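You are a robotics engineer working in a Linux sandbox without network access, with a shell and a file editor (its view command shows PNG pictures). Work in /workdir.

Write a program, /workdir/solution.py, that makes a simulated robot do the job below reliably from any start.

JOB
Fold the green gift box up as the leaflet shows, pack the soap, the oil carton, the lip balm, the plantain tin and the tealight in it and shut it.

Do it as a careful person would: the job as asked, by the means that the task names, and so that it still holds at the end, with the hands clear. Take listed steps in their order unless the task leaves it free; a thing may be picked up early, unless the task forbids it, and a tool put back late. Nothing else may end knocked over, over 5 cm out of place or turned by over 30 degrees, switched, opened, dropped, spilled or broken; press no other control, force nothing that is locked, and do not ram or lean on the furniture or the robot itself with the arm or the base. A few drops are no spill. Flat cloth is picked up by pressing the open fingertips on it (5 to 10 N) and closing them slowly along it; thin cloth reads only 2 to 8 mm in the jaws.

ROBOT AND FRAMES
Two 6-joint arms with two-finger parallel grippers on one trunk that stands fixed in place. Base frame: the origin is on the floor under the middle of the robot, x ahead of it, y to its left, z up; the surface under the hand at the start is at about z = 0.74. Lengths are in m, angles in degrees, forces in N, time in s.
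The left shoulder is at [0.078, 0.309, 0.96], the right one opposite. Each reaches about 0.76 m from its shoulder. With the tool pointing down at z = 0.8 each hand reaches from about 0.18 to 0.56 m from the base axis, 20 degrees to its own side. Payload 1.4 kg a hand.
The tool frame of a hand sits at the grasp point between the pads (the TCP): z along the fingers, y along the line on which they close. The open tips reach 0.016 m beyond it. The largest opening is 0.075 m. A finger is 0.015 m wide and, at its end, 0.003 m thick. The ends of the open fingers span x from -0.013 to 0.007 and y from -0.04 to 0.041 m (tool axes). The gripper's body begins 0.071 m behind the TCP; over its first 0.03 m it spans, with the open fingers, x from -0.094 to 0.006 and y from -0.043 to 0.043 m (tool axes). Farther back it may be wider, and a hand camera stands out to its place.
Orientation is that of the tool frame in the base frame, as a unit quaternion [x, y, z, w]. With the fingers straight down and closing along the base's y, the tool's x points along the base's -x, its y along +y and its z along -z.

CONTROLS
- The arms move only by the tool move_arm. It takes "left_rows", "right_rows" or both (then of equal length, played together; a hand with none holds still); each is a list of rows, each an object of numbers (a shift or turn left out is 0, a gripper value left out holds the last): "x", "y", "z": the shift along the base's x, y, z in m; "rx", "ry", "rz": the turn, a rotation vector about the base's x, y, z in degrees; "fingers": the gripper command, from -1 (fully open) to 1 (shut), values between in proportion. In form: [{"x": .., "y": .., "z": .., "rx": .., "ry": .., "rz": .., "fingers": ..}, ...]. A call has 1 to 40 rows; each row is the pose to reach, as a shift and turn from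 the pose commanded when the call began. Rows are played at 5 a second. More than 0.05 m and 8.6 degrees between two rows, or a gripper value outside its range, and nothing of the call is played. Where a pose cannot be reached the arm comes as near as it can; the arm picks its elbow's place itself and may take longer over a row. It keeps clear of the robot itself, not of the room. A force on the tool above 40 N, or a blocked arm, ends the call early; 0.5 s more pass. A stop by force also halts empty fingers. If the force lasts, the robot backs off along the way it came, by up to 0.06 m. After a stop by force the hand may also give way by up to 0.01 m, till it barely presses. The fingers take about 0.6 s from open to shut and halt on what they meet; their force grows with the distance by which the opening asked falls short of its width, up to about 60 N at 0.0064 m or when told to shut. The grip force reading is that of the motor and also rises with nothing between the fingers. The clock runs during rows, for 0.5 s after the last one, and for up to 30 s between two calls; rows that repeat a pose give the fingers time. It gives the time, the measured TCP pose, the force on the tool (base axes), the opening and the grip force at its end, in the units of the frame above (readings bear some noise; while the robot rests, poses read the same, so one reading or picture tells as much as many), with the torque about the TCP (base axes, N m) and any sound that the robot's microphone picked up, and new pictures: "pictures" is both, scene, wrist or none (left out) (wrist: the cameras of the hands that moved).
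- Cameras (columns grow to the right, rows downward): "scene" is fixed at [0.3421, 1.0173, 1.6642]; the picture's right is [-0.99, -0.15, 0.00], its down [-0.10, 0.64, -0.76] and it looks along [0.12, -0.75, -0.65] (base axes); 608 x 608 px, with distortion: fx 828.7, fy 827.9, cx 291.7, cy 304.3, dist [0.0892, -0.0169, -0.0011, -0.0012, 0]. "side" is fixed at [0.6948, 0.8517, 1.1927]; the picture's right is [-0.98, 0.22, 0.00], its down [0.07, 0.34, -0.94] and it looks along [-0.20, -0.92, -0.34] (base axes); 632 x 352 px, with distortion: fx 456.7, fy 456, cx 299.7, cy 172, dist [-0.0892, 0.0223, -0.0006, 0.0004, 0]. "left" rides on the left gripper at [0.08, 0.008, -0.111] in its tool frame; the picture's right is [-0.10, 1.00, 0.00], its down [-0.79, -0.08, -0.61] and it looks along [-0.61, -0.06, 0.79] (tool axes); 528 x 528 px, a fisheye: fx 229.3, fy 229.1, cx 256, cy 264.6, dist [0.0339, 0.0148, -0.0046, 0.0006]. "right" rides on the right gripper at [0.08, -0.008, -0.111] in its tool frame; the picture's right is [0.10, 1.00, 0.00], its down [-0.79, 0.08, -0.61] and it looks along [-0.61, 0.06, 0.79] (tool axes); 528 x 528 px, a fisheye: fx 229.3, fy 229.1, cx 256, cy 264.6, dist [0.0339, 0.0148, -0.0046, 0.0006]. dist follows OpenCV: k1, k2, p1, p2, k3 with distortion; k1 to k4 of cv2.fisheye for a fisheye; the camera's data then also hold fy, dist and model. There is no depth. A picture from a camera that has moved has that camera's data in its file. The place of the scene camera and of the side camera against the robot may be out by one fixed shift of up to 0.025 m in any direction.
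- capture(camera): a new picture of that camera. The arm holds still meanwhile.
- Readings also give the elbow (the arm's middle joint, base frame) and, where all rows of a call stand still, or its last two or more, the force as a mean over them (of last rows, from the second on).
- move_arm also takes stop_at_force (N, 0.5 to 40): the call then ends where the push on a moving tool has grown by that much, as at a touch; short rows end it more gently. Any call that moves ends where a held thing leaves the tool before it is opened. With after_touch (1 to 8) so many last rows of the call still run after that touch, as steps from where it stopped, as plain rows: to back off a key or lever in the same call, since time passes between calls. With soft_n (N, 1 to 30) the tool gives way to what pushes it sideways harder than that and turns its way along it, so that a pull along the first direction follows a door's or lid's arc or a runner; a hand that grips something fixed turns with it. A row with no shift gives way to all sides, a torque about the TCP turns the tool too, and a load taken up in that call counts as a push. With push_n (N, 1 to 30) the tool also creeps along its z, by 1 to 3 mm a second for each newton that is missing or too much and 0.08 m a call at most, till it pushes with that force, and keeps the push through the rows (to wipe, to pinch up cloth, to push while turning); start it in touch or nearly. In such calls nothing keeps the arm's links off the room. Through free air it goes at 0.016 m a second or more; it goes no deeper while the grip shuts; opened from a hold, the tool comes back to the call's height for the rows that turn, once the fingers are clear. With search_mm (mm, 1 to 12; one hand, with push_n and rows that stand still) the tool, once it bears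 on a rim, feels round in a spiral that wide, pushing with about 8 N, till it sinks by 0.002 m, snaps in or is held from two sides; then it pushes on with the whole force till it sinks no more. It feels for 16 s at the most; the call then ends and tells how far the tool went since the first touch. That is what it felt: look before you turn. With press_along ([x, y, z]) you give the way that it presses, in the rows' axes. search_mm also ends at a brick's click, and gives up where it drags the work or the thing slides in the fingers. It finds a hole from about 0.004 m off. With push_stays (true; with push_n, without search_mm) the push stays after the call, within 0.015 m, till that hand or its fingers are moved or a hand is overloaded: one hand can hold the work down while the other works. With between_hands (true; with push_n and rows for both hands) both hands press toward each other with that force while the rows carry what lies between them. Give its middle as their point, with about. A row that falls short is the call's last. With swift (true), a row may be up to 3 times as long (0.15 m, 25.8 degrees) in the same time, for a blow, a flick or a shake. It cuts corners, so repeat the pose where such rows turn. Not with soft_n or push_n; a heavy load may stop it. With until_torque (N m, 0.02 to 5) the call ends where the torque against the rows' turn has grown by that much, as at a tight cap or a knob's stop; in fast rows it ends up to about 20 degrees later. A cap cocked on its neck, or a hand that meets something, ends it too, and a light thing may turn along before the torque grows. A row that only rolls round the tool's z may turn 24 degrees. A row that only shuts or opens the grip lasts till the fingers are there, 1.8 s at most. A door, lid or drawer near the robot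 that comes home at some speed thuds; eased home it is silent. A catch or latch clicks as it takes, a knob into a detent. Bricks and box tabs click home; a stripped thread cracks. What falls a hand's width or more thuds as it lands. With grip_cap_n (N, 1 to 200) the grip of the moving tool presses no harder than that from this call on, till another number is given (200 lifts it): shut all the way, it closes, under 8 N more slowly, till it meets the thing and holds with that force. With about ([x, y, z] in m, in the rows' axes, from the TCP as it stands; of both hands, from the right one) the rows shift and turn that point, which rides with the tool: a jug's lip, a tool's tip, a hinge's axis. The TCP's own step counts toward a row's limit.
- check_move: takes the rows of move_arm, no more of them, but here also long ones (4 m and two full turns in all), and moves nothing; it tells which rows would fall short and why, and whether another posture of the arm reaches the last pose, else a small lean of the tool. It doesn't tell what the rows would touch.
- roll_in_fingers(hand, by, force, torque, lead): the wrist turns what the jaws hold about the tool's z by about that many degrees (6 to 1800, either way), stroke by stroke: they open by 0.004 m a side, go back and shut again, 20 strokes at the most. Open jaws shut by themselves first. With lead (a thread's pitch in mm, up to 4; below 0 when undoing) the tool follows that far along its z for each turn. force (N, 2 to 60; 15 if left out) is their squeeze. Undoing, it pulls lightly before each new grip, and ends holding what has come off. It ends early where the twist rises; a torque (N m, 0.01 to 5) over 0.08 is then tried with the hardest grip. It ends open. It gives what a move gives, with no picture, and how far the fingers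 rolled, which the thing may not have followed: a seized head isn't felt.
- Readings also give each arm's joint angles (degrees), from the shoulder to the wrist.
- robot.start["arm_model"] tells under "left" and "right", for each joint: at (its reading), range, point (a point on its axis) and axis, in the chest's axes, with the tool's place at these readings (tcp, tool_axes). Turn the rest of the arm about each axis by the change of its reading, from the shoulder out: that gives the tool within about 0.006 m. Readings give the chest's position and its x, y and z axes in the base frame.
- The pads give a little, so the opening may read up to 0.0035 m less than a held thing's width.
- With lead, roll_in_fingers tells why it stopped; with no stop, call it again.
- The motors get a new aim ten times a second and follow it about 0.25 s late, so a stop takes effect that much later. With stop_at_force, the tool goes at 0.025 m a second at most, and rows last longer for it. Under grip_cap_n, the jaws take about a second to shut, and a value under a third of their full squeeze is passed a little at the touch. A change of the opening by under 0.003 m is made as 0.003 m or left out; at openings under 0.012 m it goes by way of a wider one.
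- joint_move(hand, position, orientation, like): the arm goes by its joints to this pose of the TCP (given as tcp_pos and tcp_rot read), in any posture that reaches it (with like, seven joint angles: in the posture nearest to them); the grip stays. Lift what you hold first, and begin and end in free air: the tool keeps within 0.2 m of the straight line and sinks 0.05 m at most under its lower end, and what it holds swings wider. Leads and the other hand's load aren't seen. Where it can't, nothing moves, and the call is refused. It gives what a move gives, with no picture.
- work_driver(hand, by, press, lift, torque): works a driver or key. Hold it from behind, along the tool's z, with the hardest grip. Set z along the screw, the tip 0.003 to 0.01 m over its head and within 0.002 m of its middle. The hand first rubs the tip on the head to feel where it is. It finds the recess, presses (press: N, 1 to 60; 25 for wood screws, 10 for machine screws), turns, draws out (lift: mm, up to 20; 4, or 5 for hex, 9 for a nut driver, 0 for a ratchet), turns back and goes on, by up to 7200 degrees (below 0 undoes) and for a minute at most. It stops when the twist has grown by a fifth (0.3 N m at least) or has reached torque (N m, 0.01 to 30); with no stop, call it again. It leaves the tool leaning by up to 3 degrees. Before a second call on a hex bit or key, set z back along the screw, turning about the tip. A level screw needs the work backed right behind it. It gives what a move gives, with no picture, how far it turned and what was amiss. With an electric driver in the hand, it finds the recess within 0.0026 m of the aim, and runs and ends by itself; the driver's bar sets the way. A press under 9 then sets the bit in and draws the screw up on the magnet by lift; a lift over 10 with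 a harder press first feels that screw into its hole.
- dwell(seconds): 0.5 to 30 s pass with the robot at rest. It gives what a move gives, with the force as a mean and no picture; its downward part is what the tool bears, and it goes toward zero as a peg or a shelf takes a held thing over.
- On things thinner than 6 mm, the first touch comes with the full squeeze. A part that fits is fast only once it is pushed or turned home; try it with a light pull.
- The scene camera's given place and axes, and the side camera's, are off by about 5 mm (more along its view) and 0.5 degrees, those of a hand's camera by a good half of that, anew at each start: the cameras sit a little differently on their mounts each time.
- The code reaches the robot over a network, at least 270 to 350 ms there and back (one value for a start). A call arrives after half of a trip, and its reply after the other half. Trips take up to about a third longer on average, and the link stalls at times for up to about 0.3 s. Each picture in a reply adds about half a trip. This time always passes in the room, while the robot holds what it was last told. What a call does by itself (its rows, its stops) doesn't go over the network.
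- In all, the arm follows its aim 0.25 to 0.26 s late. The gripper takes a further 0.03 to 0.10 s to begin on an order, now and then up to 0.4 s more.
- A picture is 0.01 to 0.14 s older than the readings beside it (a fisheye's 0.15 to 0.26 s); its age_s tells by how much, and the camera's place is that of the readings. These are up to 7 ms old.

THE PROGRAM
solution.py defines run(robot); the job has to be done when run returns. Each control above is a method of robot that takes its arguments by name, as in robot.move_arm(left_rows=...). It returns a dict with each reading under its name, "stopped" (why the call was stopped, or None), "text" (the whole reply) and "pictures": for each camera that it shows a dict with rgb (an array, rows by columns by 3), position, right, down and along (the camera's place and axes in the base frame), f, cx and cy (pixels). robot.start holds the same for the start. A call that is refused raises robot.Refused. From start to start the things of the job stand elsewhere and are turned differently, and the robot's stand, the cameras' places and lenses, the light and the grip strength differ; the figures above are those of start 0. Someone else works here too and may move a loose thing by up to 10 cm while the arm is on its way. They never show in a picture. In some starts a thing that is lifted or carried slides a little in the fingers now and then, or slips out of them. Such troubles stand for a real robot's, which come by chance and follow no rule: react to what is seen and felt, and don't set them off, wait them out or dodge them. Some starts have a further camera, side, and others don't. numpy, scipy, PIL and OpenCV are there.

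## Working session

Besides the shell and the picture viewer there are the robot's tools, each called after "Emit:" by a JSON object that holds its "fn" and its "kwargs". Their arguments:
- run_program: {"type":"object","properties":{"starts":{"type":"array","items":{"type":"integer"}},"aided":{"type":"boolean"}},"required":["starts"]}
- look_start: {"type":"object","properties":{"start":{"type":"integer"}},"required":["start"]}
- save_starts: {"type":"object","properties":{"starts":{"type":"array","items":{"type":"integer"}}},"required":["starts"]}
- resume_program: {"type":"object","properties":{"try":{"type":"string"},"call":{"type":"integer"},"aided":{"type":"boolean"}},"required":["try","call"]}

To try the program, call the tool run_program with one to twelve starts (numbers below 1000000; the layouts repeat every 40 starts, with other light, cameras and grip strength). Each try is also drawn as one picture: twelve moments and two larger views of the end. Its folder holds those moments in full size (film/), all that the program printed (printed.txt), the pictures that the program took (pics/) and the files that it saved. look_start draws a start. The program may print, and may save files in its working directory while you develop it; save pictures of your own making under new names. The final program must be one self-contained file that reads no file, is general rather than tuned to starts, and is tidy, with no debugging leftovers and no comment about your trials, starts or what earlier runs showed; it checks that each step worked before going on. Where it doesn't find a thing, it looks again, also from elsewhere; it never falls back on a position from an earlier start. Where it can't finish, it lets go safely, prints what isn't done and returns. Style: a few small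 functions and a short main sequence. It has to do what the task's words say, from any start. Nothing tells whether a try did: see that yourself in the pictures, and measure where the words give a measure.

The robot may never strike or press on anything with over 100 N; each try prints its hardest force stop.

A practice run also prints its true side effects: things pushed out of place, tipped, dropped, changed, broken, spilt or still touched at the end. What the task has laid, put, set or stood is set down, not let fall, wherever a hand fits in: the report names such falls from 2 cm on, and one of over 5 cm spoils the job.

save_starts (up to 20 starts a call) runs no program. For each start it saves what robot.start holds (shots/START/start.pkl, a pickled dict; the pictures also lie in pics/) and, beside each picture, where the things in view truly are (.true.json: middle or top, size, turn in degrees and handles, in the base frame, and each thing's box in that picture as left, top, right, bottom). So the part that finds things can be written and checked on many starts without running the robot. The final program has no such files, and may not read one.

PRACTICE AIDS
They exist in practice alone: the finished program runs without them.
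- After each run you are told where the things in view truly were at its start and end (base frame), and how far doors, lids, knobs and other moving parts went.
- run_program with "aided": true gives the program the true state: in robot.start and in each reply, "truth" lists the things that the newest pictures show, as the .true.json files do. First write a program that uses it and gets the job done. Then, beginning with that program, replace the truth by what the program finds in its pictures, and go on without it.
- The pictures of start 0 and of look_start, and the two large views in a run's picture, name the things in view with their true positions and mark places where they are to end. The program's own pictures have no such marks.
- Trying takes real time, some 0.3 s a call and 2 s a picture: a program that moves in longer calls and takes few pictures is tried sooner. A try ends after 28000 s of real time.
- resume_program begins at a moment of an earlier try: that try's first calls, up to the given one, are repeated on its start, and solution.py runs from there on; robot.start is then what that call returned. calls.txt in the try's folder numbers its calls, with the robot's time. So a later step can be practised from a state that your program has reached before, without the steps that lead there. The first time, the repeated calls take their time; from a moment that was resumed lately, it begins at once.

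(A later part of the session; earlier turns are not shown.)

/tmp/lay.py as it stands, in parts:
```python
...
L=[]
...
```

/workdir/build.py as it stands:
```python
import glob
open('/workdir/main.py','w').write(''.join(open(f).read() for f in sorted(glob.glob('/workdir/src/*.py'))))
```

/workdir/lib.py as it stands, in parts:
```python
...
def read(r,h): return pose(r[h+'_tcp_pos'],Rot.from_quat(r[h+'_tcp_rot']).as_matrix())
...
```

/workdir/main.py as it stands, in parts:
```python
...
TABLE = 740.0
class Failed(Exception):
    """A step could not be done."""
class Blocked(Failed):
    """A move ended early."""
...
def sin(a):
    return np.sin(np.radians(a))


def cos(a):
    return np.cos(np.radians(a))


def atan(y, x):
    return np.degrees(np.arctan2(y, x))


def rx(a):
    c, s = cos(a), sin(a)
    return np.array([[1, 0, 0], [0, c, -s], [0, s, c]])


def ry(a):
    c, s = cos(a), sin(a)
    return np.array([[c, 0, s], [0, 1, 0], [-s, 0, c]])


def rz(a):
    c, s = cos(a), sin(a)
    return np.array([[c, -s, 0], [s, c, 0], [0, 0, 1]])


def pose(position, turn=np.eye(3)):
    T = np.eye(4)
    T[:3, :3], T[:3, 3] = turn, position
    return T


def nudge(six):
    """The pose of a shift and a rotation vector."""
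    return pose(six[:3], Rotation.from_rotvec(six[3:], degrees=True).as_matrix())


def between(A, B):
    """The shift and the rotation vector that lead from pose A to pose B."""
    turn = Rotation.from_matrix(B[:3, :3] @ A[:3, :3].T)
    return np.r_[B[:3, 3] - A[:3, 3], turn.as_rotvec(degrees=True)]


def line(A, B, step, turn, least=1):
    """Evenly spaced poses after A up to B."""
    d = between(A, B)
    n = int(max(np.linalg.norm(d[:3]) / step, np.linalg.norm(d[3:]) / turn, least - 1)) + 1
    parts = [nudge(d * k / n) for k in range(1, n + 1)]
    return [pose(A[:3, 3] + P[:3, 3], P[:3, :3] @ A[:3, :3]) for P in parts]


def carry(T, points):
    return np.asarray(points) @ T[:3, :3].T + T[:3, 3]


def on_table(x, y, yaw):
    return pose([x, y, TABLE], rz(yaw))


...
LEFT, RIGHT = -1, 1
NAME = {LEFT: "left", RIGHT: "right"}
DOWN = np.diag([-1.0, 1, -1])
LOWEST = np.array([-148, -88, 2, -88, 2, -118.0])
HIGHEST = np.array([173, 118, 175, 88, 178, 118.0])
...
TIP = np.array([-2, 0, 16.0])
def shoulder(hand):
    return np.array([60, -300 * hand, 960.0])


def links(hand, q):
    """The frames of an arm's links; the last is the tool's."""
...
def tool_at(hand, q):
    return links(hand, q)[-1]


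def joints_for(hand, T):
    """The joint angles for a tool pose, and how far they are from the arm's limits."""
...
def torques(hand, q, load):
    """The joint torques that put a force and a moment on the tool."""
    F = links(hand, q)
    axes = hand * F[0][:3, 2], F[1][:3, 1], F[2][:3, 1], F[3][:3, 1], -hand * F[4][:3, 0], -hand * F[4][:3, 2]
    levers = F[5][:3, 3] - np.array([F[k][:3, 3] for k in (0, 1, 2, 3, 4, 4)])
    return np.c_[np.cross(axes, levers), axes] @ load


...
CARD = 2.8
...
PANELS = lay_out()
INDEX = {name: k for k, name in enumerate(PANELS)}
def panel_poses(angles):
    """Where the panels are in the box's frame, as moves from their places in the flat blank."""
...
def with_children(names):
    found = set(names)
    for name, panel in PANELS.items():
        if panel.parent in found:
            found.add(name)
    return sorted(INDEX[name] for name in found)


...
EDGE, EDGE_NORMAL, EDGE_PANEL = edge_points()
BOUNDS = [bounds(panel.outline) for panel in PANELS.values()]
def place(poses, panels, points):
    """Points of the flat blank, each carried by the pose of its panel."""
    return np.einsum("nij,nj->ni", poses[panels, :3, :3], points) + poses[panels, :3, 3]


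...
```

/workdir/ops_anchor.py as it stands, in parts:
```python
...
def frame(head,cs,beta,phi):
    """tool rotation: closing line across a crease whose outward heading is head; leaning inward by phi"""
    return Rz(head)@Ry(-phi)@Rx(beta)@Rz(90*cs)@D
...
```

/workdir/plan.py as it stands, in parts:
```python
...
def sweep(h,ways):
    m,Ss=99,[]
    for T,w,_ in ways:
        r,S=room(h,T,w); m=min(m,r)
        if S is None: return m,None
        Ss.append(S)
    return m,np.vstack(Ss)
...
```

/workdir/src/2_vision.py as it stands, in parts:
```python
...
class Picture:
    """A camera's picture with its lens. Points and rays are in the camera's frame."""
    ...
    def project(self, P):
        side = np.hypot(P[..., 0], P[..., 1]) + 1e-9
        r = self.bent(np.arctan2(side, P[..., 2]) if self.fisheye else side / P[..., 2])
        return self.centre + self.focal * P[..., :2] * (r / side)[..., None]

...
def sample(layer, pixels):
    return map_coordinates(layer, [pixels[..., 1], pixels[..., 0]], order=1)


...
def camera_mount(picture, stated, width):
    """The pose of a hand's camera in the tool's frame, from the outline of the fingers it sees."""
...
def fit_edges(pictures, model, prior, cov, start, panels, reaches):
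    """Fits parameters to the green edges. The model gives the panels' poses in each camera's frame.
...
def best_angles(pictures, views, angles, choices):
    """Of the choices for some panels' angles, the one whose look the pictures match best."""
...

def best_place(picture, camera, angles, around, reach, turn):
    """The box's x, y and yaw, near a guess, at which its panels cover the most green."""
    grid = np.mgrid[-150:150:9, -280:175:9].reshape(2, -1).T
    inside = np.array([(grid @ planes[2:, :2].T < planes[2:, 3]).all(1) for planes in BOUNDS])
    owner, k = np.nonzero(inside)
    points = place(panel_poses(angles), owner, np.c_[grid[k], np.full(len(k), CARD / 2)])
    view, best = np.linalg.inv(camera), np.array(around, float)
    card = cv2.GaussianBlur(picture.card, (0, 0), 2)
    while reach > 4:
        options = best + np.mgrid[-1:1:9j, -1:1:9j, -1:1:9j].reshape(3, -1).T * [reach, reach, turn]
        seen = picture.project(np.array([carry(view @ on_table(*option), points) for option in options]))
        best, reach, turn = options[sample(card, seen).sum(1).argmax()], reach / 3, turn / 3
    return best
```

```bash
cd /workdir && cat > src/3_arms.py <<'EOF'
# ---------------------------------------------------------------- moving

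OPEN = 75.0
FRICTION = np.array([0.45, 1.3, 0.9, 0.65, 0.55, 0.7])  # how far each joint trails its aim
STIFFNESS = np.radians([80, 80, 80, 30, 10, 10]) * 1000  # N mm a degree

# A true pose of the tool, the opening to ask for, and the force and moment to put on the work.
Way = namedtuple("Way", "pose width load", defaults=[np.zeros(6)])


def push(lever, force):
    return np.r_[force, np.cross(lever, force)]


def lifted(way, height):
    return way._replace(pose=pose([0, 0, height]) @ way.pose)


class Arm:
    """One arm, moved so as to make up for its soft joints and its false readings."""

    def __init__(self, cell, hand):
        self.cell, self.hand, self.name = cell, hand, NAME[hand]
        self.sent = self.reading()
        self.way = Way(self.sent, OPEN)
        self.error, self.lead, self.adrift = np.zeros(6), np.zeros(6), False
        picture = Picture(cell.reply["pictures"][self.name])
        self.mount = camera_mount(picture, np.linalg.inv(self.sent) @ picture.pose, self.width())

    def reading(self):
        position, turn = (self.cell.reply[f"{self.name}_tcp_{what}"] for what in ("pos", "rot"))
        return pose(1000 * np.array(position), Rotation.from_quat(turn).as_matrix())

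    def width(self):
        return 1000 * self.cell.reply[self.name + "_width"]

    def joints(self):
        return joints_for(self.hand, self.reading())[0]

    def where(self):
        return tool_at(self.hand, self.joints() + self.error)

    def miss(self, T):
        """What the fingertips lack to be where pose T has them."""
        return carry(T, TIP) - carry(self.where(), TIP)

    def move(self, *ways, step=30, turn=6, wait=0, cap=200):
        rows, before = [], joints_for(self.hand, self.way.pose)[0]
        for way in ways:
            last = self.way
            least = 1 + max(np.linalg.norm((way.load - last.load)[:3]) / 4, abs(way.width - last.width) / 30)
            poses = line(last.pose, way.pose, step, turn, least)
            for k, T in enumerate(poses, 1):
                share, q = k / len(poses), joints_for(self.hand, T)[0]
                self.lead, before = np.clip(self.lead + 6 * (q - before), -FRICTION, FRICTION), q
                give = torques(self.hand, q, last.load + share * (way.load - last.load)) / STIFFNESS
                aim = np.clip(q - self.error + give + self.lead, LOWEST + 4, HIGHEST - 4)
                rows.append((tool_at(self.hand, aim), last.width + share * (way.width - last.width)))
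            self.way = way
        self.play(rows + rows[-1:] * wait, cap)

    def settle(self, times=1):
        """Corrects what is left between the pose and its aim."""
        for _ in range(times):
            if np.linalg.norm(self.miss(self.way.pose)) > 1.2:
                q = self.joints()
                short = joints_for(self.hand, self.way.pose)[0] - self.error - q
                ahead = joints_for(self.hand, self.sent)[0] - q
                further = short + np.sign(short) * np.maximum(0.9 * FRICTION, ahead * np.sign(short))
                ahead = np.where(abs(short) > 0.08, further, ahead)
                self.lead = np.clip(ahead - short, -FRICTION, FRICTION)
                self.play([(tool_at(self.hand, q + ahead), self.way.width)] * 2)

    def guide(self, *ways, cap):
        """Goes through the ways one by one, adding what the fingertips lag behind."""
        extra = np.zeros(3)
        for way in ways:
            self.move(way._replace(pose=pose(extra) @ way.pose), step=10, wait=1, cap=cap)
            extra += 0.5 * self.miss(way.pose)
            extra *= min(1, 20 / np.linalg.norm(extra))

    def play(self, aims, cap=200):
        """Sends aims as rows. A stop because card slid out of the fingers does not end them."""
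        while aims:
            starts = [self.sent] + [T for T, _ in aims]
            aims = [(T, width) for start, (end, width) in zip(starts, aims) for T in line(start, end, 48, 8.3)]
            rows = [dict(zip(("x", "y", "z", "rx", "ry", "rz"),
                             (between(self.sent, T) / [1000, 1000, 1000, 1, 1, 1]).tolist()),
                         fingers=float(np.clip(1 - 2 * width / OPEN, -1, 1))) for T, width in aims[:40]]
            reply = self.cell.call("move_arm", **{self.name + "_rows": rows}, grip_cap_n=cap, pictures="none")
            self.sent, done = aims[len(rows) - 1][0], len(rows)
            if reply["stopped"] or "out of reach" in reply["text"]:
                row = re.search(r"row (\d+)", reply["stopped"] or "")
                self.after_stop()
                if "held thing" not in (reply["stopped"] or ""):
                    self.way, self.lead = Way(self.where(), self.width()), np.zeros(6)
                    raise Blocked(reply["stopped"] or "out of reach")
                done = max(0, min(int(row.group(1)) if row else done, done) - 2)
                aims[done:done + 1] = [(T, aims[done][1]) for T in line(self.sent, aims[done][0], 48, 8, 4)]
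            aims = aims[done:]

    def after_stop(self):
        """A stop leaves both arms aiming where they stand, so one that was pressing presses anew."""
        other = self.cell.arms[-self.hand]
        pressing = other.sent
        for arm in (self, other):
            arm.sent, arm.adrift = arm.reading(), True
        if other.way.load.any():
            other.play([(T, other.way.width) for T in line(other.sent, pressing, 15, 4)])

    def realign(self):
        """In free air after a stop, tells the robot the aim outright."""
        if self.adrift:
            try:
                self.cell.call("joint_move", hand=self.name, position=(self.sent[:3, 3] / 1000).tolist(),
                               orientation=Rotation.from_matrix(self.sent[:3, :3]).as_quat().tolist())
                self.adrift = False
            except self.cell.robot.Refused:
                pass

    def travel(self, way, cap=200):
        """Goes up, over everything on the table, and down to a way."""
        def over(T):
            low = carry(T, hand_points(max(way.width, self.way.width)))[:, 2].min()
            return pose([0, 0, max(0, clear - low)]) @ T

        clear = max(self.cell.edges()[:, 2].max(), TABLE + 50) + 25
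        first, last = (joints_for(self.hand, over(T))[0] for T in (self.way.pose, way.pose))
        path = [over(tool_at(self.hand, q)) for q in np.linspace(first, last, int(abs(last - first).max() / 5) + 2)]
        self.move(Way(path[0], self.way.width), *[Way(T, way.width) for T in path[1:]], way, step=45, turn=8, cap=cap)

    def park(self):
        home = Way(pose([280, -450 * self.hand, 960], rz(-30 * self.hand) @ DOWN), OPEN)
        if np.linalg.norm(between(self.way.pose, home.pose)) > 1:
            self.travel(home)
        self.realign()

    def rise(self):
        """Takes the weight off and leaves upward."""
        free = Way(self.way.pose, self.way.width)
        self.move(*[lifted(free, z) for z in (0, 5, 12, 25, 60)])


# ---------------------------------------------------------------- the robot and what it knows

ANY_ANGLE = range(-2, 132, 2)
JOINT_ERROR = [0.6, 0.9, 1.5, 1.8, 1.3, 2.7]


class Cell:
    """The robot with its beliefs: the box's place and angles, the scene camera's and the joints' errors."""

    def __init__(self, robot):
        self.robot, self.reply, self.heard = robot, robot.start, ""
        self.arms = {hand: Arm(self, hand) for hand in NAME}
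        self.angles = dict.fromkeys(list(PANELS)[1:], 0.0)
        self.spot = np.array([420.0, 0, 0])
        self.errors = np.zeros(18)
        self.errors_cov = np.diag(np.r_[[12] * 3, [0.4] * 3, JOINT_ERROR, JOINT_ERROR] ** 2)
        self.things, self.table_edge = {}, 0

    def call(self, control, **arguments):
        reply = getattr(self.robot, control)(**arguments)
        self.reply = {**self.reply, **reply}
        self.heard += " ".join(re.findall(r"heard.*", reply["text"]))
        return reply

    def capture(self, camera):
        return Picture(self.call("capture", camera=camera)["pictures"][camera])

    def box(self):
        return on_table(*self.spot)

    def edges(self, without=()):
        """Points on the panels' edges, in the base frame."""
        pick = ~np.isin(EDGE_PANEL, with_children(without))
        return place(self.box() @ panel_poses(self.angles), EDGE_PANEL[pick], EDGE[pick])

    def scene_camera(self, picture):
        return picture.pose @ nudge(self.errors[:6])

    def park(self):
        for arm in sorted(self.arms.values(), key=lambda arm: arm.way.load.any()):
            if arm.way.load.any():
                arm.rise()
            arm.park()

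    def look(self, arm=None, *loose):
        """Finds the box anew with the scene camera and with an arm's own.

        Each of loose names panels that may have turned, with the angles to try for them.
        """
        if arm:
            arm.realign()
            self.call("dwell", seconds=0.5)
        pictures = [self.capture("scene")] + ([self.capture(arm.name)] if arm else [])
        joints = arm.joints() if arm else None
        own = slice(12, 18) if arm and arm.hand == RIGHT else slice(6, 12)

        def views(x):
            cameras = [pictures[0].pose @ nudge(x[:6])]
            cameras += [tool_at(arm.hand, joints + x[own] + x[18:24]) @ arm.mount] if arm else []
            return np.linalg.inv(cameras) @ on_table(*x[24:27])

        def fit(start, panels, reaches):
            angles = np.array(list(self.angles.values()))
            cov = np.diag(np.r_[np.zeros(18), [0.7] * 6, 8, 8, 3, np.where(angles < 2, 0.3, 2.5)] ** 2)
            cov[:18, :18] = self.errors_cov
            return fit_edges(pictures, lambda x: views(x)[:, None] @ panel_poses(dict(zip(self.angles, x[27:]))),
                             np.r_[self.errors, np.zeros(6), self.spot, angles], cov,
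                             np.r_[start[:27], angles], panels, reaches)

        moving = with_children([name for group in loose for name in group])
        still = [k for k in INDEX.values() if k not in moving]
        self.spot = best_place(pictures[0], self.scene_camera(pictures[0]), self.angles, still, self.spot)
        x = fit(np.r_[self.errors, np.zeros(6), self.spot], still, (25, 18, 12, 7, 4, 3))[0]
        for group in loose:
            choices = [dict(zip(group, angles)) for angles in product(*group.values())]
            self.angles.update(best_angles(pictures, views(x), self.angles, choices))
        x, cov, self.support = fit(x, list(INDEX.values()), (5, 3, 2))
        self.errors, self.errors_cov, self.spot = x[:18], cov[:18, :18], x[24:27]
        self.angles = dict(zip(self.angles, x[27:]))
        if arm:
            arm.error = x[own] + x[18:24]
        return pictures


EOF
python3 - <<'EOF'
import re
s=open('/workdir/src/2_vision.py').read()
i=s.index('def best_place')
s=s[:i]+'''def best_place(picture, camera, angles, panels, guess):
    """The box's x, y and yaw at which its panels cover the most green; the guess, if it is nearly as good."""
    def cover(options):
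        seen = picture.project(np.array([carry(view @ on_table(*option), points) for option in options]))
        return sample(card, seen).mean(1)

    grid = np.mgrid[-148:150:10, -274:175:10].reshape(2, -1).T
    owner, k = np.nonzero([(grid @ planes[2:, :2].T < planes[2:, 3]).all(1) & (k in panels)
                           for k, planes in enumerate(BOUNDS)])
    points = place(panel_poses(angles), owner, np.c_[grid[k], np.full(len(k), CARD / 2)])
    view, best, card = np.linalg.inv(camera), guess, cv2.GaussianBlur(picture.card, (0, 0), 2)
    for reach in ([135, 135, 32], [40, 40, 10], [12, 12, 3]):
        options = best + np.mgrid[-1:1:9j, -1:1:9j, -1:1:9j].reshape(3, -1).T * reach
        best = options[cover(options).argmax()]
    return best if np.diff(cover([guess, best]))[0] > 0.05 else guess


'''
open('/workdir/src/2_vision.py','w').write(s)
EOF
cat > src/4_plan.py <<'EOF'
# ---------------------------------------------------------------- choosing postures

# The arm as balls: link, middle, radius.
BALLS = [(1, (0, 0, 130), 45), (2, (30, 0, 40), 50), (2, (110, 0, 60), 40), (2, (180, 0, 60), 40),
         (3, (0, 0, 0), 65), (3, (0, 0, -37), 65), (4, (0, 0, 0), 65), (5, (-44, 0, -110), 35),
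         (5, (-70, 25, -70), 25), (5, (-70, -25, -70), 25), (5, (-15, 25, -70), 25), (5, (-15, -25, -70), 25),
         (5, (30, 0, -120), 15), (5, (80, 0, -115), 25)]
FINGER_BALLS = (-3, 8, 6), (-12, -18, 12), (-12, -45, 16), (-60, -45, 16)
TRUNK = 145
INNER, OUTER = -1, 1

# A way to do a step: the hand, the poses it passes, a penalty, and the values that define it.
Option = namedtuple("Option", "hand ways cost style")


def hand_points(width):
    """The corners of the fingers' bases, of the gripper and its camera, and last the two fingertips."""
    return np.array([(x, g * (width / 2 + 26), -55) for g in (1, -1) for x in (6, -88)]
                    + [(x, y, -71) for x in (-94, 6) for y in (-43, 43)]
                    + [(100, 0, -100), (0, width / 2, 16), (0, -width / 2, 16)])


def gap(A, B):
    return (np.linalg.norm(A[:, None, :3] - B[:, :3], axis=2) - A[:, 3:] - B[:, 3]).min()


def room(hand, ways):
    """The least margin of the ways to the joints' ends, the table and the trunk, and the balls they sweep."""
    margin, swept = np.inf, []
    for way in ways:
        q, reserve = joints_for(hand, way.pose)
        if reserve < 0:
            return reserve, None
        frames = links(hand, q)
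        fingers = [(5, (x, g * (way.width / 2 + r), z), r) for g in (1, -1) for x, z, r in FINGER_BALLS]
        balls = np.array([(*carry(frames[k], p), r) for k, p, r in BALLS + fingers])
        high = balls[4:][balls[4:, 2] > TABLE + 90]
        margin = min(margin, 2 * reserve, (high[:, 0] - high[:, 3]).min(initial=np.inf) - TRUNK,
                     carry(way.pose, hand_points(way.width)[:-2])[:, 2].min() - TABLE - 5)
        swept.append(balls)
    return margin, np.vstack(swept)


def obstacles(cell, without=()):
    """The raised panels' edges and the things on the table, as balls."""
    edges = cell.edges(without)[::2]
    balls = [(*p, -13) for p in edges[edges[:, 2] > TABLE + 8]]
    balls += [(*p, -8) for thing in cell.things.values() for p in thing.rim()]
    return np.array(balls + [(0, 0, 0, 0)])


def ranked(options, in_the_way=None):
    """The options that can be done, best first, each with its score and the balls it sweeps."""
    found = []
    for option in options:
        margin, balls = room(option.hand, option.ways)
        if margin > 0 and in_the_way is not None:
            margin = min(margin, gap(balls, in_the_way))
        if margin > 0:
            found.append((min(margin, 28) - option.cost, option, balls))
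    return sorted(found, key=lambda entry: -entry[0])


def pointing(point, R, force=0):
    """The way with the shut fingertips on a point, pressing down."""
    return Way(pose(point - R @ TIP, R), 0, push(R @ TIP, [0, 0, -force]))


def holds(cell, hand, spots):
    """Options for pinning the blank down with the shut fingers."""
    for spot, tilt, turn, roll in product(spots, (0, 15, 30, 42), (-35, 0, 35), (-60, 0, 60)):
        point = carry(cell.box(), [*spot, CARD])
        x, y, _ = point - shoulder(hand)
        R = rz(atan(y, x) + turn) @ ry(-tilt) @ rz(roll) @ DOWN
        cost = 0.05 * abs(tilt - 15) + 0.02 * (abs(roll) + abs(turn)) + 0.2 * max(0, 300 - np.hypot(x, y))
        if point[0] > cell.table_edge + 20:
            yield Option(hand, [pointing(point, R)], cost, (spot, R))


def best_pair(cell, options, spots):
    """The best option for the work together with a hold for the other hand, and their score."""
    best, in_the_way, found = (-np.inf, None, None), obstacles(cell), {}
    for score, work, balls in ranked(options):
        if score <= best[0]:
            break
        if work.hand not in found:
            found[work.hand] = ranked(holds(cell, -work.hand, spots), in_the_way)
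        for hold_score, hold, hold_balls in found[work.hand]:
            if min(score - hold.cost, hold_score - work.cost) > best[0]:
                apart = gap(balls, hold_balls) - 22
                total = min(score - hold.cost, hold_score - work.cost, apart - work.cost - hold.cost)
                if apart > 0 and total > best[0]:
                    best = total, work, hold
    return best


def in_plane(box, spot, out, flip, sway):
    """Ways of a hand that closes in the upright plane through a spot, with x along the heading out.

    Each puts one fingertip at (x, z) with the tool leaning inward; inner and outer are the
    forces (outward, downward) that the two fingertips put on the work.
    """
    plane = box @ pose([*spot, 0], rz(out))

    def at(x, z, lean, width, tip=INNER, inner=(0, 0), outer=(0, 0), ask=None):
        R = plane[:3, :3] @ ry(-lean) @ rx(sway) @ rz(90 * flip) @ DOWN
        levers = {g: R @ (TIP - [0, flip * g * width / 2, 0]) for g in (INNER, 0, OUTER)}
        load = sum(push(levers[g], plane[:3, :3] @ [f[0], 0, -f[1]]) for g, f in ((INNER, inner), (OUTER, outer)))
        return Way(pose(carry(plane, [x, 0, z]) - levers[tip], R), width if ask is None else ask, load)

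    return at


def on_panel(box, name, point, along, flip):
    """Ways with the fingertips on both faces of a panel at a point, pointing along a heading in it."""
    def at(angles, width, back=0):
        R = rz(along) @ np.array([[0, 0, 1], [-flip, 0, 0], [0, -flip, 0]])
        grasp = pose([*point, CARD / 2] - R @ (TIP + [0, 0, back]), R)
        return Way(box @ panel_poses(angles)[INDEX[name]] @ grasp, width)

    return at


def stances(sways=range(-40, 41, 10)):
    return [(hand, flip, sway) for hand, flip, sway in product(NAME, (1, -1), sways) if sway * flip > -25]


EOF
cat > src/5_fold.py <<'EOF'
# ---------------------------------------------------------------- folding

# How far a panel reaches from its crease, and how far from the crease's middle it may be worked.
SIZES = {"side": (47.6, 40), "wing": (40, 8), "flap": (37.4, 60), "top": (54, 20), "front": (50.4, 20)}


def approach(arm, way, *loose):
    """Goes to a way above the work and looks from there."""
    arm.travel(way)
    arm.cell.look(arm, *loose)


def attempts(cell, what, count, done):
    """Counts tries at a step until it is done."""
    for k in range(count):
        if done():
            return
        yield k
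    if not done():
        raise Failed(what)


def pin(cell, hold, force):
    """Sets the shut fingers on the blank and presses it down."""
    arm, (spot, R) = cell.arms[hold.hand], hold.style
    approach(arm, pointing(carry(cell.box(), [*spot, 80]), R))
    arm.move(*[pointing(carry(cell.box(), [*spot, CARD + z]), R, press) for z, press in
               ((30, 0), (20, 0), (12, 0), (7, 0), (3, 0), (0, 0), (0, 2), (0, 5), (0, 9), (0, force))])


def fold_of(cell, name):
    return cell.angles[name] + (cell.angles["inner"] if name == "top" else 0)


def stroke_options(cell, name, lean):
    panel, (length, span) = PANELS[name], SIZES[name.split()[-1]]
    for (hand, flip, sway), aside in product(stances(), np.linspace(-span, span, 5 if span > 30 else 3)):
        spot = panel.hinge + rz(panel.out)[:2, 1] * aside
        at = in_plane(cell.box(), spot, panel.out, flip, sway)
        ways = [at(length + 6, z, -9, length + 6, OUTER) for z in (0, 20)]
        ways += [at(-25, 60, 0, OPEN), at(-6, CARD, lean, OPEN), at(-40 if name != "front" else -6, CARD, lean, 15)]
        if carry(ways[3].pose, TIP)[0] > cell.table_edge:
            yield Option(hand, ways, 0.2 * abs(sway) + 0.06 * abs(aside), (spot, panel.out, flip, sway))


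def prise(arm, at, length, lean):
    """Starts a flat panel: one fingertip pins the blank, the other nips the panel's edge and tips it up."""
    width, edge = length + 6, length - 3
    level, anchor = -atan(CARD, width), edge - width
    arm.move(*[at(length + 6, z, -9, width, OUTER) for z in (20, 8)], step=12)
    arm.settle()
    arm.move(*[at(length + 6, z, -9, width, OUTER, outer=(0, press)) for z, press in ((4, 0), (0, 0), (0, 3))],
             *[at(x, 0, -9, width, OUTER, outer=(-2, 3)) for x in (length + 3, length, edge)],
             *[at(edge, 0, a, width, OUTER, outer=(0, 3)) for a in (-6, level)],
             at(edge, 0, level, width, OUTER, (0, 9.5), (0, 13)))
    arm.way = arm.way._replace(width=0)
    arm.move(at(anchor, CARD, level, width, INNER, (0, 9.5), (0, 13), ask=0), wait=1, cap=8)
    arm.move(at(anchor, CARD, level, width, inner=(0, 17), ask=0),
             *[at(anchor, CARD, a, width - 2, inner=(0, 17), ask=0) for a in np.linspace(level, lean, 8)[1:]],
             turn=8, wait=1, cap=8)
    arm.way = arm.way._replace(width=arm.width())
    return anchor, lean


def set_anchor(arm, at, anchor, width, height):
    arm.move(at(anchor, height + 15, 0, width), at(anchor, 11, 0, width), step=12)
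    arm.settle()
    arm.move(at(anchor, 7, 0, width), *[at(anchor, CARD, 0, width, inner=(0, press)) for press in (0, 2, 19)])


def squash(arm, at, length, angle, lean, most):
    """Bends a started panel to most: one fingertip pins the blank, the other finger rolls the panel over."""
    height, inset = length * sin(angle), min(69 - length * cos(angle), 0.9 * length)
    set_anchor(arm, at, -inset, min(OPEN, inset + length * cos(angle) + 12), height)
    path = []
    for a in np.linspace(0, lean, 8):
        ahead = min(np.degrees(np.arcsin(min((height + inset * sin(a)) / length, 1))), most - a)
        path.append((a, inset * cos(a) + length * cos(ahead) - 3))
        if a + ahead >= most:
            break
    else:
        while -length * cos(most) > inset + (length * sin(most) - CARD / 2) * sin(a) / cos(a) - 1:
            most -= 1
        path += [(a, width) for width in np.linspace(path[-1][1], (inset * sin(most) + CARD / 2) / sin(most - a), 7)[1:]]
    arm.move(*[at(-inset, CARD, a, width, inner=(0, 19)) for a, width in path], turn=8, wait=2, cap=10)
    return -inset, a


def tip_front(arm, at, length, angle, lean):
    """Starts the front wall by the raised panel at its end."""
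    inset = np.clip(OPEN - length - 54 * cos(angle) - 4, 4, 9)
    set_anchor(arm, at, -inset, OPEN, 54)
    arm.move(*[at(-inset, CARD, 0, width, inner=(0, 19)) for width in np.linspace(OPEN, inset + length, 5)], cap=10)
    arm.way = arm.way._replace(width=0)
    arm.move(*[at(-inset, CARD, a, inset * cos(a) + length, inner=(0, 19), ask=0)
               for a in (0, 0, 0, *np.linspace(0, lean, 10))], turn=8, wait=2, cap=10)
    arm.way = arm.way._replace(width=arm.width())
    return -inset, lean


def crease(cell, name, rest, most=165, lean=45):
    """Creases a panel with one hand until it stays at rest or more."""
    length, tried = SIZES[name.split()[-1]][0], []
    for k in attempts(cell, f"the {name} is not creased", 14, lambda: fold_of(cell, name) >= rest):
        if k % 4 == 0:
            found = ranked(stroke_options(cell, name, lean), obstacles(cell, [name]))
            if not found:
                raise Failed(f"the {name} is out of reach")
            option = next((o for _, o, _ in found[:6] if (o.hand, *o.style[2:], *o.style[0]) not in tried), found[0][1])
            tried.append((option.hand, *option.style[2:], *option.style[0]))
            arm = cell.arms[option.hand]
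            cell.arms[-option.hand].park()
            approach(arm, in_plane(cell.box(), *option.style)(-25, 65, 0, OPEN))
        at, angle = in_plane(cell.box(), *option.style), fold_of(cell, name)
        try:
            if name == "front":
                anchor, a = tip_front(arm, at, length, fold_of(cell, "top") + angle, lean)
            elif angle < 9:
                anchor, a = prise(arm, at, length, lean)
            else:
                anchor, a = squash(arm, at, length, angle, lean, most)
                most = min(most + 8, 165)
            arm.move(at(anchor, CARD, a, OPEN, inner=(0, 12)), at(anchor, CARD, a - 8, OPEN, inner=(0, 4)),
                     at(anchor, 8, 0.45 * a, OPEN), at(anchor, 20, 0.2 * a, OPEN), turn=8)
        except Blocked:
            arm.move(arm.way._replace(width=OPEN))
        arm.move(at(-30 if name != "front" else -5, length + 20, 0, OPEN), turn=8)
        cell.look(arm, {name: ANY_ANGLE})


def slide_ways(cell, side, box, flip, sway):
    at = in_plane(box, PANELS[side].hinge, PANELS[side].out, flip, sway)
    return lambda z, width: at(25 * cos(cell.angles[side]) / sin(cell.angles[side]), z, 0, width, 0)


def slide(cell, side, goal):
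    """Takes the box by a raised side and slides it to a goal."""
    def there():
        return (abs(cell.spot - goal) < [12, 15, 5]).all()

    for _ in attempts(cell, "the box cannot be slid into reach", 4, there):
        found = ranked(Option(hand, [slide_ways(cell, side, box, flip, sway)(z, 30) for z in (25, 80)
                                     for box in (cell.box(), on_table(*goal))], 0.2 * abs(sway), (flip, sway))
                       for hand, flip, sway in stances(range(-20, 21, 10)))
        if not found:
            raise Failed("the box is out of reach")
        arm, style = cell.arms[found[0][1].hand], found[0][1].style
        cell.arms[-arm.hand].park()
        approach(arm, slide_ways(cell, side, cell.box(), *style)(75, 40))
        start, end = (slide_ways(cell, side, box, *style) for box in (cell.box(), on_table(*goal)))
        arm.move(start(25, 40), start(25, 12), start(25, 0), step=12, wait=1, cap=15)
        arm.move(end(27, 0), step=8, turn=3, wait=1, cap=15)
        arm.move(end(26, 15), end(26, 30), end(75, 40), step=12)
        cell.spot = np.array(goal, float)
        cell.look(arm)


def ear_ways(cell, name, flip, skew, start):
    """The ways to pinch an ear from above, to swing it well past square, and to let it go."""
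    side = PANELS[name].parent
    u, v = np.sign(PANELS[name].hinge) * (abs(np.array(PANELS[name].hinge)) + [28, 36])
    grasp = on_panel(cell.box(), name, (u, v), PANELS[side].out + 180 + skew, flip)

    def at(angle, width=0, back=0):
        return grasp({name: angle, side: 84}, width, back)

    offset = (grasp(cell.angles, 0).pose - at(start).pose)[:3, 3]
    down = [Way(pose(share * offset) @ at(start, 0, back).pose, width)
            for share, width, back in ((1, 55, 45), (1, 55, 0), (0.6, 25, 0), (0, 12, 0), (0, 0, 0))]
    return down, [at(a) for a in np.linspace(start, 150, 12)[1:]], [at(120), at(100, 4), at(90, 20), at(90, 20, 45)]


def ear_pair(cell, name):
    options = []
    for hand, flip, skew, turned in product(NAME, (1, -1), range(-20, 21, 10), (0, 10, 20, 30)):
        style = flip, skew, cell.angles[name] + turned
        down, swing, up = ear_ways(cell, name, *style)
        options.append(Option(hand, [*down[:2], *swing[1::3], up[-1]], 0.2 * abs(skew) + 0.3 * turned, style))
    return best_pair(cell, options, list(product((-50, 0, 50), (-140, -180) if "front" in name else (105, 140))))


def turn_ear(cell, name):
    """Turns an ear in while the other hand pins the blank."""
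    for _ in attempts(cell, f"the {name} is not turned in", 4, lambda: cell.angles[name] >= 68):
        cell.park()
        _, work, hold = ear_pair(cell, name)
        if not work:
            raise Failed(f"the {name} is out of reach")
        arm = cell.arms[work.hand]
        pin(cell, hold, 14)
        approach(arm, ear_ways(cell, name, *work.style)[0][0])
        down, swing, up = ear_ways(cell, name, *work.style)
        arm.move(*down[1:], step=12, wait=1, cap=15)
        arm.move(*swing, turn=8, wait=8, cap=15)
        arm.move(*up, step=12, turn=8)
        cell.look(arm, {name: ANY_ANGLE})
    cell.park()


def roll_ways(cell, u, flip, sway):
    """Ways that push the front wall up from outside, and ways that roll the inner wall over it."""
    at = in_plane(cell.box(), (u, 0), 90, flip, sway)

    def raising(angle, force=0, along=30, out=0, up=0, width=74):
        v = 66.5 + along * cos(angle) + CARD / 2 * sin(angle) + out
        z = CARD / 2 * (1 - cos(angle)) + along * sin(angle) + up
        return at(v, z, -40, width, OUTER, outer=(-force * sin(angle), -0.5 * force * cos(angle)))

    def rolling(angle, inward=0, down=0, squeeze=0):
        top = np.interp(angle, [0, 105, 165, 180], [0, 98, 98, 92])
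        v = 66.5 - 6.9 * sin(top) - 25 * sin(angle) + CARD / 2 * cos(angle) - 67.9
        z = 50.4 + 6.9 * cos(top) + 25 * cos(angle) + CARD / 2 * sin(angle) - 25
        return at(67.9, 25, -atan(z, -v), np.hypot(v, z) - squeeze, OUTER, outer=(-inward, down))

    return at, raising, rolling


def roll_pair(cell):
    options = []
    for (hand, flip, sway), u in product(stances(range(-20, 21, 10)), (-20, 0, 20)):
        at, raising, rolling = roll_ways(cell, u, flip, sway)
        ways = [raising(25, out=15), raising(90), rolling(95), at(68, 14, 0, 34, OUTER)]
        options.append(Option(hand, ways, 0.4 * abs(sway) + 0.1 * abs(u), (u, flip, sway)))
    return best_pair(cell, options, list(product((-50, 0, 50), (-40, -55))))


def lock_front(cell):
    """Rolls the front wall over the ears and squeezes it till its tabs click into the floor."""
    cell.heard = ""
    for _ in attempts(cell, "the front wall is not locked", 4, lambda: "click" in cell.heard):
        cell.park()
        _, work, hold = roll_pair(cell)
        if not work:
            raise Failed("the front wall is out of reach")
        arm, start = cell.arms[work.hand], cell.angles["front"]
        pin(cell, hold, 18)
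        approach(arm, roll_ways(cell, *work.style)[1](start, out=40, up=40))
        at, raising, rolling = roll_ways(cell, *work.style)
        arm.move(raising(start, along=40, out=25), step=10)
        arm.settle()
        arm.guide(raising(start, out=6), raising(start + 12, 2), raising(55, 4), raising(67, 5), raising(78, 7),
                  raising(86, 8, 27), raising(90, 9, 25), raising(90, 9, 25, width=60),
                  rolling(90, 7, 2), rolling(97, 4, 5), rolling(106, 2, 6), rolling(118, 2, 6, 1),
                  rolling(130, 3, 6, 1), rolling(142, 4, 5, 1), rolling(152, 4, 4, 1), cap=30)
        arm.move(at(70, 14, 0, 34, OUTER), step=10, wait=1, cap=30)
        arm.settle(2)
        arm.move(at(68, 14, 0, 24, OUTER, ask=0), wait=4, cap=45)
        arm.move(*[at(68, 14, -a, width, OUTER, outer=(0, 3), ask=0) for a, width in ((5, 22), (10, 19), (5, 12), (0, 10))],
                 turn=3, wait=3, cap=45)
        arm.move(at(78, 14, 0, 30, OUTER), wait=2)
        arm.move(at(78, 85, 0, 30, OUTER), step=15)
        cell.angles.update(front=90, top=85, inner=95)
        cell.look(arm, {"front": range(20, 100, 5), "inner": range(0, 101, 10)})
    cell.park()


EOF
cat > src/7_main.py <<'EOF'
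def run(robot):
    pass
EOF
python3 build.py; cat > /tmp/t2.py <<'EOF'
import sys,time; sys.path.insert(0,'/workdir')
import main as M, numpy as np
from multiprocessing import Pool
def mk(spot,ang):
    c=M.Cell.__new__(M.Cell); c.spot=np.array(spot,float); c.angles={**dict.fromkeys(list(M.PANELS)[1:],0.),**ang}; c.things={}; c.table_edge=0; return c
S={'near side':80,'far side':80}; E={**S,**{f'{a} {b} ear':80 for a in ('near','far') for b in ('front','back')}}
def one(spot):
    o=[]
    for n,ang,lean in (('near side',{},45),('far side',{},45),('near wing',S,45),('far wing',S,45),('top',E,55),('front',{**E,'top':85},55),('flap',E,45)):
        c=mk(spot,ang); r=M.ranked(M.stroke_options(c,n,lean),M.obstacles(c,[n])); o.append('%s%3d'%(M.NAME[r[0][1].hand][0],r[0][0]) if r else '  --')
    o.append('|')
    for n in E:
        if 'ear' in n:
            s,w,h=M.ear_pair(mk(spot,S),n); o.append('%s%3d'%(M.NAME[w.hand][0],s) if w else '  --')
    s,w,h=M.roll_pair(mk(spot,{**E,'top':85,'front':25})); o.append('| %s%3d'%(M.NAME[w.hand][0],s) if w else '  --')
    return '%4d %4d %3d  '%spot+' '.join(o)
if __name__=='__main__':
    t=time.time(); print('               ns   fs   nw   fw   top  frnt flap | nfe  nbe  ffe  fbe  | roll')
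    for l in Pool(2).imap(one,eval(sys.argv[1])): print(l,flush=True)
    print(time.time()-t)
EOF
OMP_NUM_THREADS=1 python3 /tmp/t2.py "[(x,y,p) for x in (360,385,410) for y in (-100,0,100) for p in (-12,0,12)]"
```

```text
               ns   fs   nw   fw   top  frnt flap | nfe  nbe  ffe  fbe  | roll
 360 -100 -12  r  6 r 26   -- r 16 r 16 r 17 r 28 |   -- l 19 r 11 r  4 r 28 | l 24
 360 -100   0    -- r 25 r  1 r 28 r 16 r 17 r 28 |   -- l  7 r 20 r  2 r 28 | l 25
 360 -100  12  r  4 r 26 r 10 r 28 r 16 r 17 r 28 |   --   -- r 28 r  1 r 28 | l 24
 360    0 -12  l  0 r 23   -- r 26 l  8 r 11 r 28 |   -- l 25 r  4 l 22 r 28 | l 25
 360    0   0    -- l 18 r  0 r 28 l  3 r 12 r 28 |   -- l 19 r 18 l 25 r 24 | l 24
 360    0  12  r  0 l 23 r  1 r 22 r  8 r 13 r 28 |   -- l  6 r 25 l 28 r 22 | l 25
 360  100 -12  l  4 l 26   -- r 28 l 16 l 17 r 15 |   -- l 28   -- l 28 l  6 | l 25
 360  100   0    -- l 25   -- r 25 l 13 l 13 r 22 |   -- l 21 r  7 l 28 l  2 | l 25
 360  100  12  l  6 l 26 l 11 r  1 l  8 l  8 r 25 |   -- l 13 r 19 l 28 l  4 | l 24
 385 -100 -12  r 13 r 25 r  5 r 28 r 12 r 17 r 28 |   -- l 22 r 19   -- r 28 | l 23
 385 -100   0  r  2 r 21 r 12 r 28 r 16 r 17 r 28 |   -- l 14 r 25   -- r 28 | l 24
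 385 -100  12  r  6 l 11 r  1 r 18 r 16 r 17 r 28 |   --   -- r 28   -- r 20 | l 24
 385    0 -12  r  8 r 19 r  5 r 28 l  8 l  8 r 26 |   -- l 26 r 11 l  4 r 25 | l 25
 385    0   0  l  0 l 11 r 12 r 28 l  3 r  8 r 28 |   -- l 19 r 19 l 25 r 24 | l 24
 385    0  12  l  8 l 19 l -3   -- r  8 r 13 r 28 |   -- l 12 r 25 l 26 r  4 | l 24
 385  100 -12  l  6 r 11   -- r 28 l 16 l 16 r 14 |   -- l 28   -- l 21   -- | l 25
 385  100   0  l  2 l 21 r  3 r 20 l 13 l 13 r 21 |   -- l 26 r 12 l 28   -- | l 25
 385  100  12  l 13 l 25 l 13 l -3 l  8 l  8 r 25 |   -- l 19 r 22 l 28   -- | l 24
 410 -100 -12  r 19 r 20 r 16 r 28 r  8 r 16 r 28 |   -- l 22 r 20   -- r 28 | l 20
 410 -100   0  r 11 r 13 r  1 r 26 r 13 r 17 r 28 |   -- l 11 r 26   -- r 24 | l 22
 410 -100  12  l 12 l  5   --   -- r 16 r 17 r 28 |   --   -- r 28   -- r 16 | l 24
 410    0 -12  r 20 r 14 r 16 r 28 l  8 l  8 r 25 |   -- l 26 r  9   -- r 19 | l 25
 410    0   0  r 13 l  3 r  5 r 24 l  3 r  8 r 27 |   -- l 21 r 21   --   -- | l 24
 410    0  12  l 20 l 14   --   -- r  6 r 12 r 28 |   -- l 10 r 25 l 20   -- | l 24
 410  100 -12  r 12 r  5 r  6 r 25 l 16 l 13 l 17 |   -- l 28   -- l 17   -- | l 25
 410  100   0  l 11 l 13 r 10 r 16 l 13 l 11 r 20 |   -- l 26 r 11 l 24   -- | l 25
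 410  100  12  l 19 l 20 l -3   -- l  8 l  5 r 24 |   -- l 20 r 22 l 28   -- | l 24
128.57706022262573
```

```bash
cd /workdir && cat > /tmp/t3.py <<'EOF'
import sys,time; sys.path.insert(0,'/tmp')
from t2 import *
def one(spot):
    o=[]
    for n in E:
        if n.endswith(' ear'):
            s,w,h=M.ear_pair(mk(spot,S),n); o.append(s if w else -9)
    return min(o),'nNfF'[int(np.argmin(o))]
if __name__=='__main__':
    ys=range(-100,101,25); p=Pool(2)
    for x in (355,370,385,400):
        for a in (-15,-7,0,7,15): print(x,'%3d'%a,*['%3d%s'%r for r in p.map(one,[(x,y,a) for y in ys])],flush=True)
EOF
OMP_NUM_THREADS=1 python3 /tmp/t3.py; python3 - <<'EOF'
import sys; sys.path.insert(0,'/tmp')
from lay import L
import main as M, numpy as np
N=['soap','oil carton','lip balm','plantain tin','tealight']
print(L[0]['soap'])
for s,T in enumerate(L):
    b=T['green gift box']; print(s,[round(v*1e3) for v in b['centre'][:2]],round(b['yaw']%360-180),*['%s(%d,%d)'%(n[0],T[n]['centre'][0]*1e3,T[n]['centre'][1]*1e3) if n in T else '?' for n in N])
EOF
```

```text
355 -15   2N   0f  -9f  -2N  -7N  -9N  -9N  -9N  -9N
355  -7   3f  -9f   2f  13N  11N  10N   2N -10N  -9N
355   0   1f  -9f  16n  16n  17N  15N  15N  -9F   1F
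355   7  -9n  -9n   3n  12n  12n  15n   1F  -9F   3F
355  15  -9n  -9n  -9n  -9n  -5n   0n  -9F   0F   3n
370 -15  -4f  -9f  -9f  -9f  -2N -12N  -9N  -9N  -9N
370  -7   0f  -9f  -9f   9f  15N  10N   1N  -9F -11N
370   0  -9f  -9f   0f  19n  19N  19N   0F  -9F  -9F
370   7 -10n  -9f   1n  11n  16n   8F  -9F  -9F   0F
370  15  -9n  -9n  -9n -10n  -2n  -9F  -9F  -9F  -4F
385 -15  -9f  -9f  -9f  -9f  -1f  -7N  -9N  -9N  -9N
385  -7  -9f  -9f  -9f  -9f  13f  11N   0F  -9F  -9F
385   0  -9f  -9f  -9f   5f  19N   5F  -9F  -9F  -9F
385   7  -9f  -9f   0f  12n  13F  -9F  -9F  -9F  -9F
385  15  -9n  -9n  -9n  -7n  -1F  -9F  -9F  -9F  -9F
400 -15  -9f  -9f  -9f  -9f  -9f  -8N  -9N  -9N  -9F
400  -7  -9f  -9f  -9f  -9f  -9f   2F  -9F  -9F  -9F
400   0  -9f  -9f  -9f  -9f   6f  -9F  -9F  -9F  -9F
400   7  -9f  -9f  -9f   2f  -9F  -9F  -9F  -9F  -9F
Still running in the background as job /tmp/bash_jobs.1000/720242b37b44 (pid 8391).
```

```bash
cd /workdir && sleep 20; tail -42 /tmp/bash_jobs.1000/720242b37b44/stdout; cat > /tmp/t4.py <<'EOF'
import sys,time; sys.path.insert(0,'/tmp')
from t2 import *
np.set_printoptions(precision=0,suppress=True,linewidth=200)
c=mk((385,-75,0),S)
for hand in (M.LEFT,M.RIGHT):
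  for flip in (1,-1):
    for skew in (-20,0,20):
        d,s,u=M.ear_ways(c,'far front ear',flip,skew,0)
        print(hand,flip,skew,np.array([M.joints_for(hand,w.pose)[1] for w in [*d[:2],*s,u[-1]]]),M.joints_for(hand,d[1].pose)[0],M.joints_for(hand,s[-1].pose)[0])
EOF
python3 /tmp/t4.py
```

```text
400  15  -9n  -9n  -9n  -7n  -9F  -9F  -9F  -9F  -9F
{'name': 'soap', 'centre': [0.446, 0.315, 0.75], 'size': [0.044, 0.07, 0.021], 'yaw': 31.0, 'tilt': 0, 'foot_top_z': [0.74, 0.761], 'box': [358, 299, 403, 321]}
0 [472, -79] -18 s(446,315) o(457,-520) l(488,-429) p(388,185) t(555,187)
1 [490, -77] -7 s(436,279) o(465,-492) l(499,-420) p(418,171) t(493,168)
2 [429, -2] 6 s(370,366) o(334,-406) l(350,-320) p(349,293) t(449,277)
3 [477, 1] -8 s(408,374) o(396,-380) l(394,-317) p(339,295) t(486,300)
4 [455, 0] -14 s(391,382) o(408,-370) l(438,-308) p(359,267) t(485,291)
5 [418, -17] -13 s(386,377) o(408,-447) l(439,-367) p(397,253) t(464,230)
6 [405, 42] -9 s(371,435) o(368,-358) l(361,-274) p(292,322) t(414,338)
7 [479, 14] 10 s(468,383) o(457,-386) l(444,-307) p(395,296) t(517,297)
8 [491, 3] -11 s(472,403) o(446,-393) l(477,-327) p(432,312) t(555,327)
9 [495, 99] -1 s(488,404) o(490,-421) l(514,-318) p(484,324) t(589,324)
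10 [368, 68] 24 s(343,476) o(346,-355) l(351,-254) p(317,368) t(410,324)
11 [426, 80] -9 s(396,386) o(410,-359) l(461,-276) p(393,307) t(493,299)
12 [411, -19] 5 s(411,362) o(389,-405) l(407,-324) p(387,243) t(517,263)
13 [447, -54] 17 s(451,315) o(430,-443) l(403,-380) p(338,219) t(499,242)
14 [489, -61] -3 s(442,325) o(482,-462) l(491,-410) p(412,217) t(501,171)
15 [524, 43] -13 s(502,336) o(504,-427) l(555,-339) p(450,240) t(606,264)
16 [435, 9] -7 s(407,386) o(387,-392) l(388,-307) p(336,303) t(489,297)
17 [380, -8] 3 s(382,375) o(304,-481) l(398,-369) p(309,232) t(422,267)
18 [461, 69] 7 s(409,405) o(470,-363) l(477,-297) p(410,296) t(532,302)
19 [448, 8] -6 s(419,361) o(391,-406) l(388,-326) p(344,280) t(504,292)
20 [339, -24] 16 s(305,312) o(310,-473) l(294,-369) p(295,231) t(392,223)
21 [422, 98] 15 s(408,403) o(428,-405) l(436,-313) p(338,320) t(495,327)
22 [469, -50] 0 s(467,307) o(472,-504) l(469,-416) p(440,172) t(538,192)
23 [318, 46] 22 s(326,350) o(308,-407) l(296,-325) p(243,257) t(402,271)
24 [398, -106] -24 s(339,307) o(380,-518) l(389,-411) p(345,199) t(458,235)
25 [420, 94] -25 s(384,466) o(389,-366) l(452,-229) p(377,353) t(504,345)
26 [463, 74] -1 s(460,391) o(434,-421) l(464,-292) p(424,321) t(548,331)
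27 [434, -10] -4 s(407,303) o(403,-486) l(397,-396) p(418,216) t(513,227)
28 [413, -29] -6 s(339,358) o(376,-430) l(392,-360) p(314,284) t(443,277)
29 [331, 74] -2 s(330,386) o(300,-388) l(316,-319) p(244,282) t(395,325)
30 [381, 21] -6 s(387,396) o(372,-371) l(363,-308) p(368,312) t(440,316)
31 [424, 103] -7 s(422,395) o(407,-400) l(405,-294) p(359,321) t(475,322)
32 [470, -80] 20 s(492,285) o(451,-507) l(447,-418) p(402,221) t(498,179)
33 [431, 47] 1 s(394,406) o(390,-390) l(453,-294) p(416,277) t(496,328)
34 [405, 19] -13 s(338,381) o(383,-374) l(336,-292) p(372,285) t(435,294)
35 [476, 52] -1 s(461,384) o(441,-407) l(486,-323) p(414,306) t(534,294)
36 [394, -103] -20 s(365,305) o(372,-458) l(388,-408) p(292,226) t(415,190)
37 [451, -33] -12 s(406,352) o(413,-449) l(403,-367) p(377,226) t(514,260)
38 [477, 66] 6 s(487,388) o(479,-407) l(478,-299) p(427,291) t(563,289)
39 [367, 33] 3 s(366,426) o(370,-418) l(334,-302) p(323,286) t(444,269)
-1 1 -20 [ -91.  -74.  -86.  -96. -103. -105. -103.  -97.  -87.  -73.  -56.  -36.  -15. -112.] [ 40.  87.  14.  97. 101. -49.] [28. 86. 14. 86. 67. 88.]
-1 1 0 [-37. -26. -25. -25. -26. -26. -26. -25. -25. -24. -22. -21. -20. -36.] [ 35.  83.  14.  88.  87. -55.] [34. 83. 14. 88. 87. 94.]
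-1 1 20 [ 15.  20.  36.  42.  46.  47.  46.  42.  36.  24.   6. -14. -34.  33.] [ 29.  66.  46.  63.  70. -59.] [ 41.  83.  14.  92. 106. 101.]
-1 -1 -20 [-49. -30. -29. -34. -47. -60. -51. -37. -30. -28. -26. -23. -19. -53.] [ 33.  83.  14.  99. 103. 124.] [ 36.  83.  14.  86.  67. -83.]
-1 -1 0 [  1.   1. -14. -30. -45. -61. -47. -31. -16.  -1.   4. -14. -32. -22.] [ 27.  68.  43.  74.  87. 117.] [ 43.  83.  14.  88.  86. -77.]
-1 -1 20 [  7.   5. -11. -28. -45. -62. -44. -28. -11.   5.  20. -15. -52. -17.] [ 21.  59.  68.  52.  69. 113.] [ 49.  85.  14.  91. 104. -71.]
1 1 -20 [   2.   -0.   15.   -1.  -23.  -42.  -60.  -74.  -84.  -90.  -92.  -90.  -84. -101.] [ 26.  64.  58.  54.  70. 118.] [ 36.  87.  14. 102.  95. -24.]
1 1 0 [-18.  -7.  -5.  -7.  -8. -10. -11. -12. -13. -13. -13. -13. -13. -23.] [ 32.  83.  14.  88.  87. 122.] [ 33.  83.  14.  88.  87. -27.]
1 1 20 [-78. -59. -40. -22.  -2.  17.  30.  39.  45.  48.  50.  49.  45.  37.] [ 38.  84.  14. 100. 102. 128.] [ 29.  53.  72.  43.  77. -28.]
1 -1 -20 [ -6.  -3.  -3.  -6. -10. -13. -15. -23. -37. -50. -61. -48. -34. -41.] [ 34.  83.  14.  77.  70. -54.] [ 32.  83.  14. 106.  96. 152.]
1 -1 0 [-65. -55. -37. -20.  -2.  14.  -0. -15. -31. -46. -62. -46. -30. -25.] [ 39.  84.  14.  87.  86. -51.] [ 28.  54.  69.  62.  87. 148.]
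1 -1 20 [-124. -107.  -75.  -41.   -4.   21.    6.  -10.  -27.  -44.  -61.  -46.  -28.  -19.] [ 44.  87.  14.  98. 100. -46.] [ 24.  42.  98.  28.  76. 146.]
```

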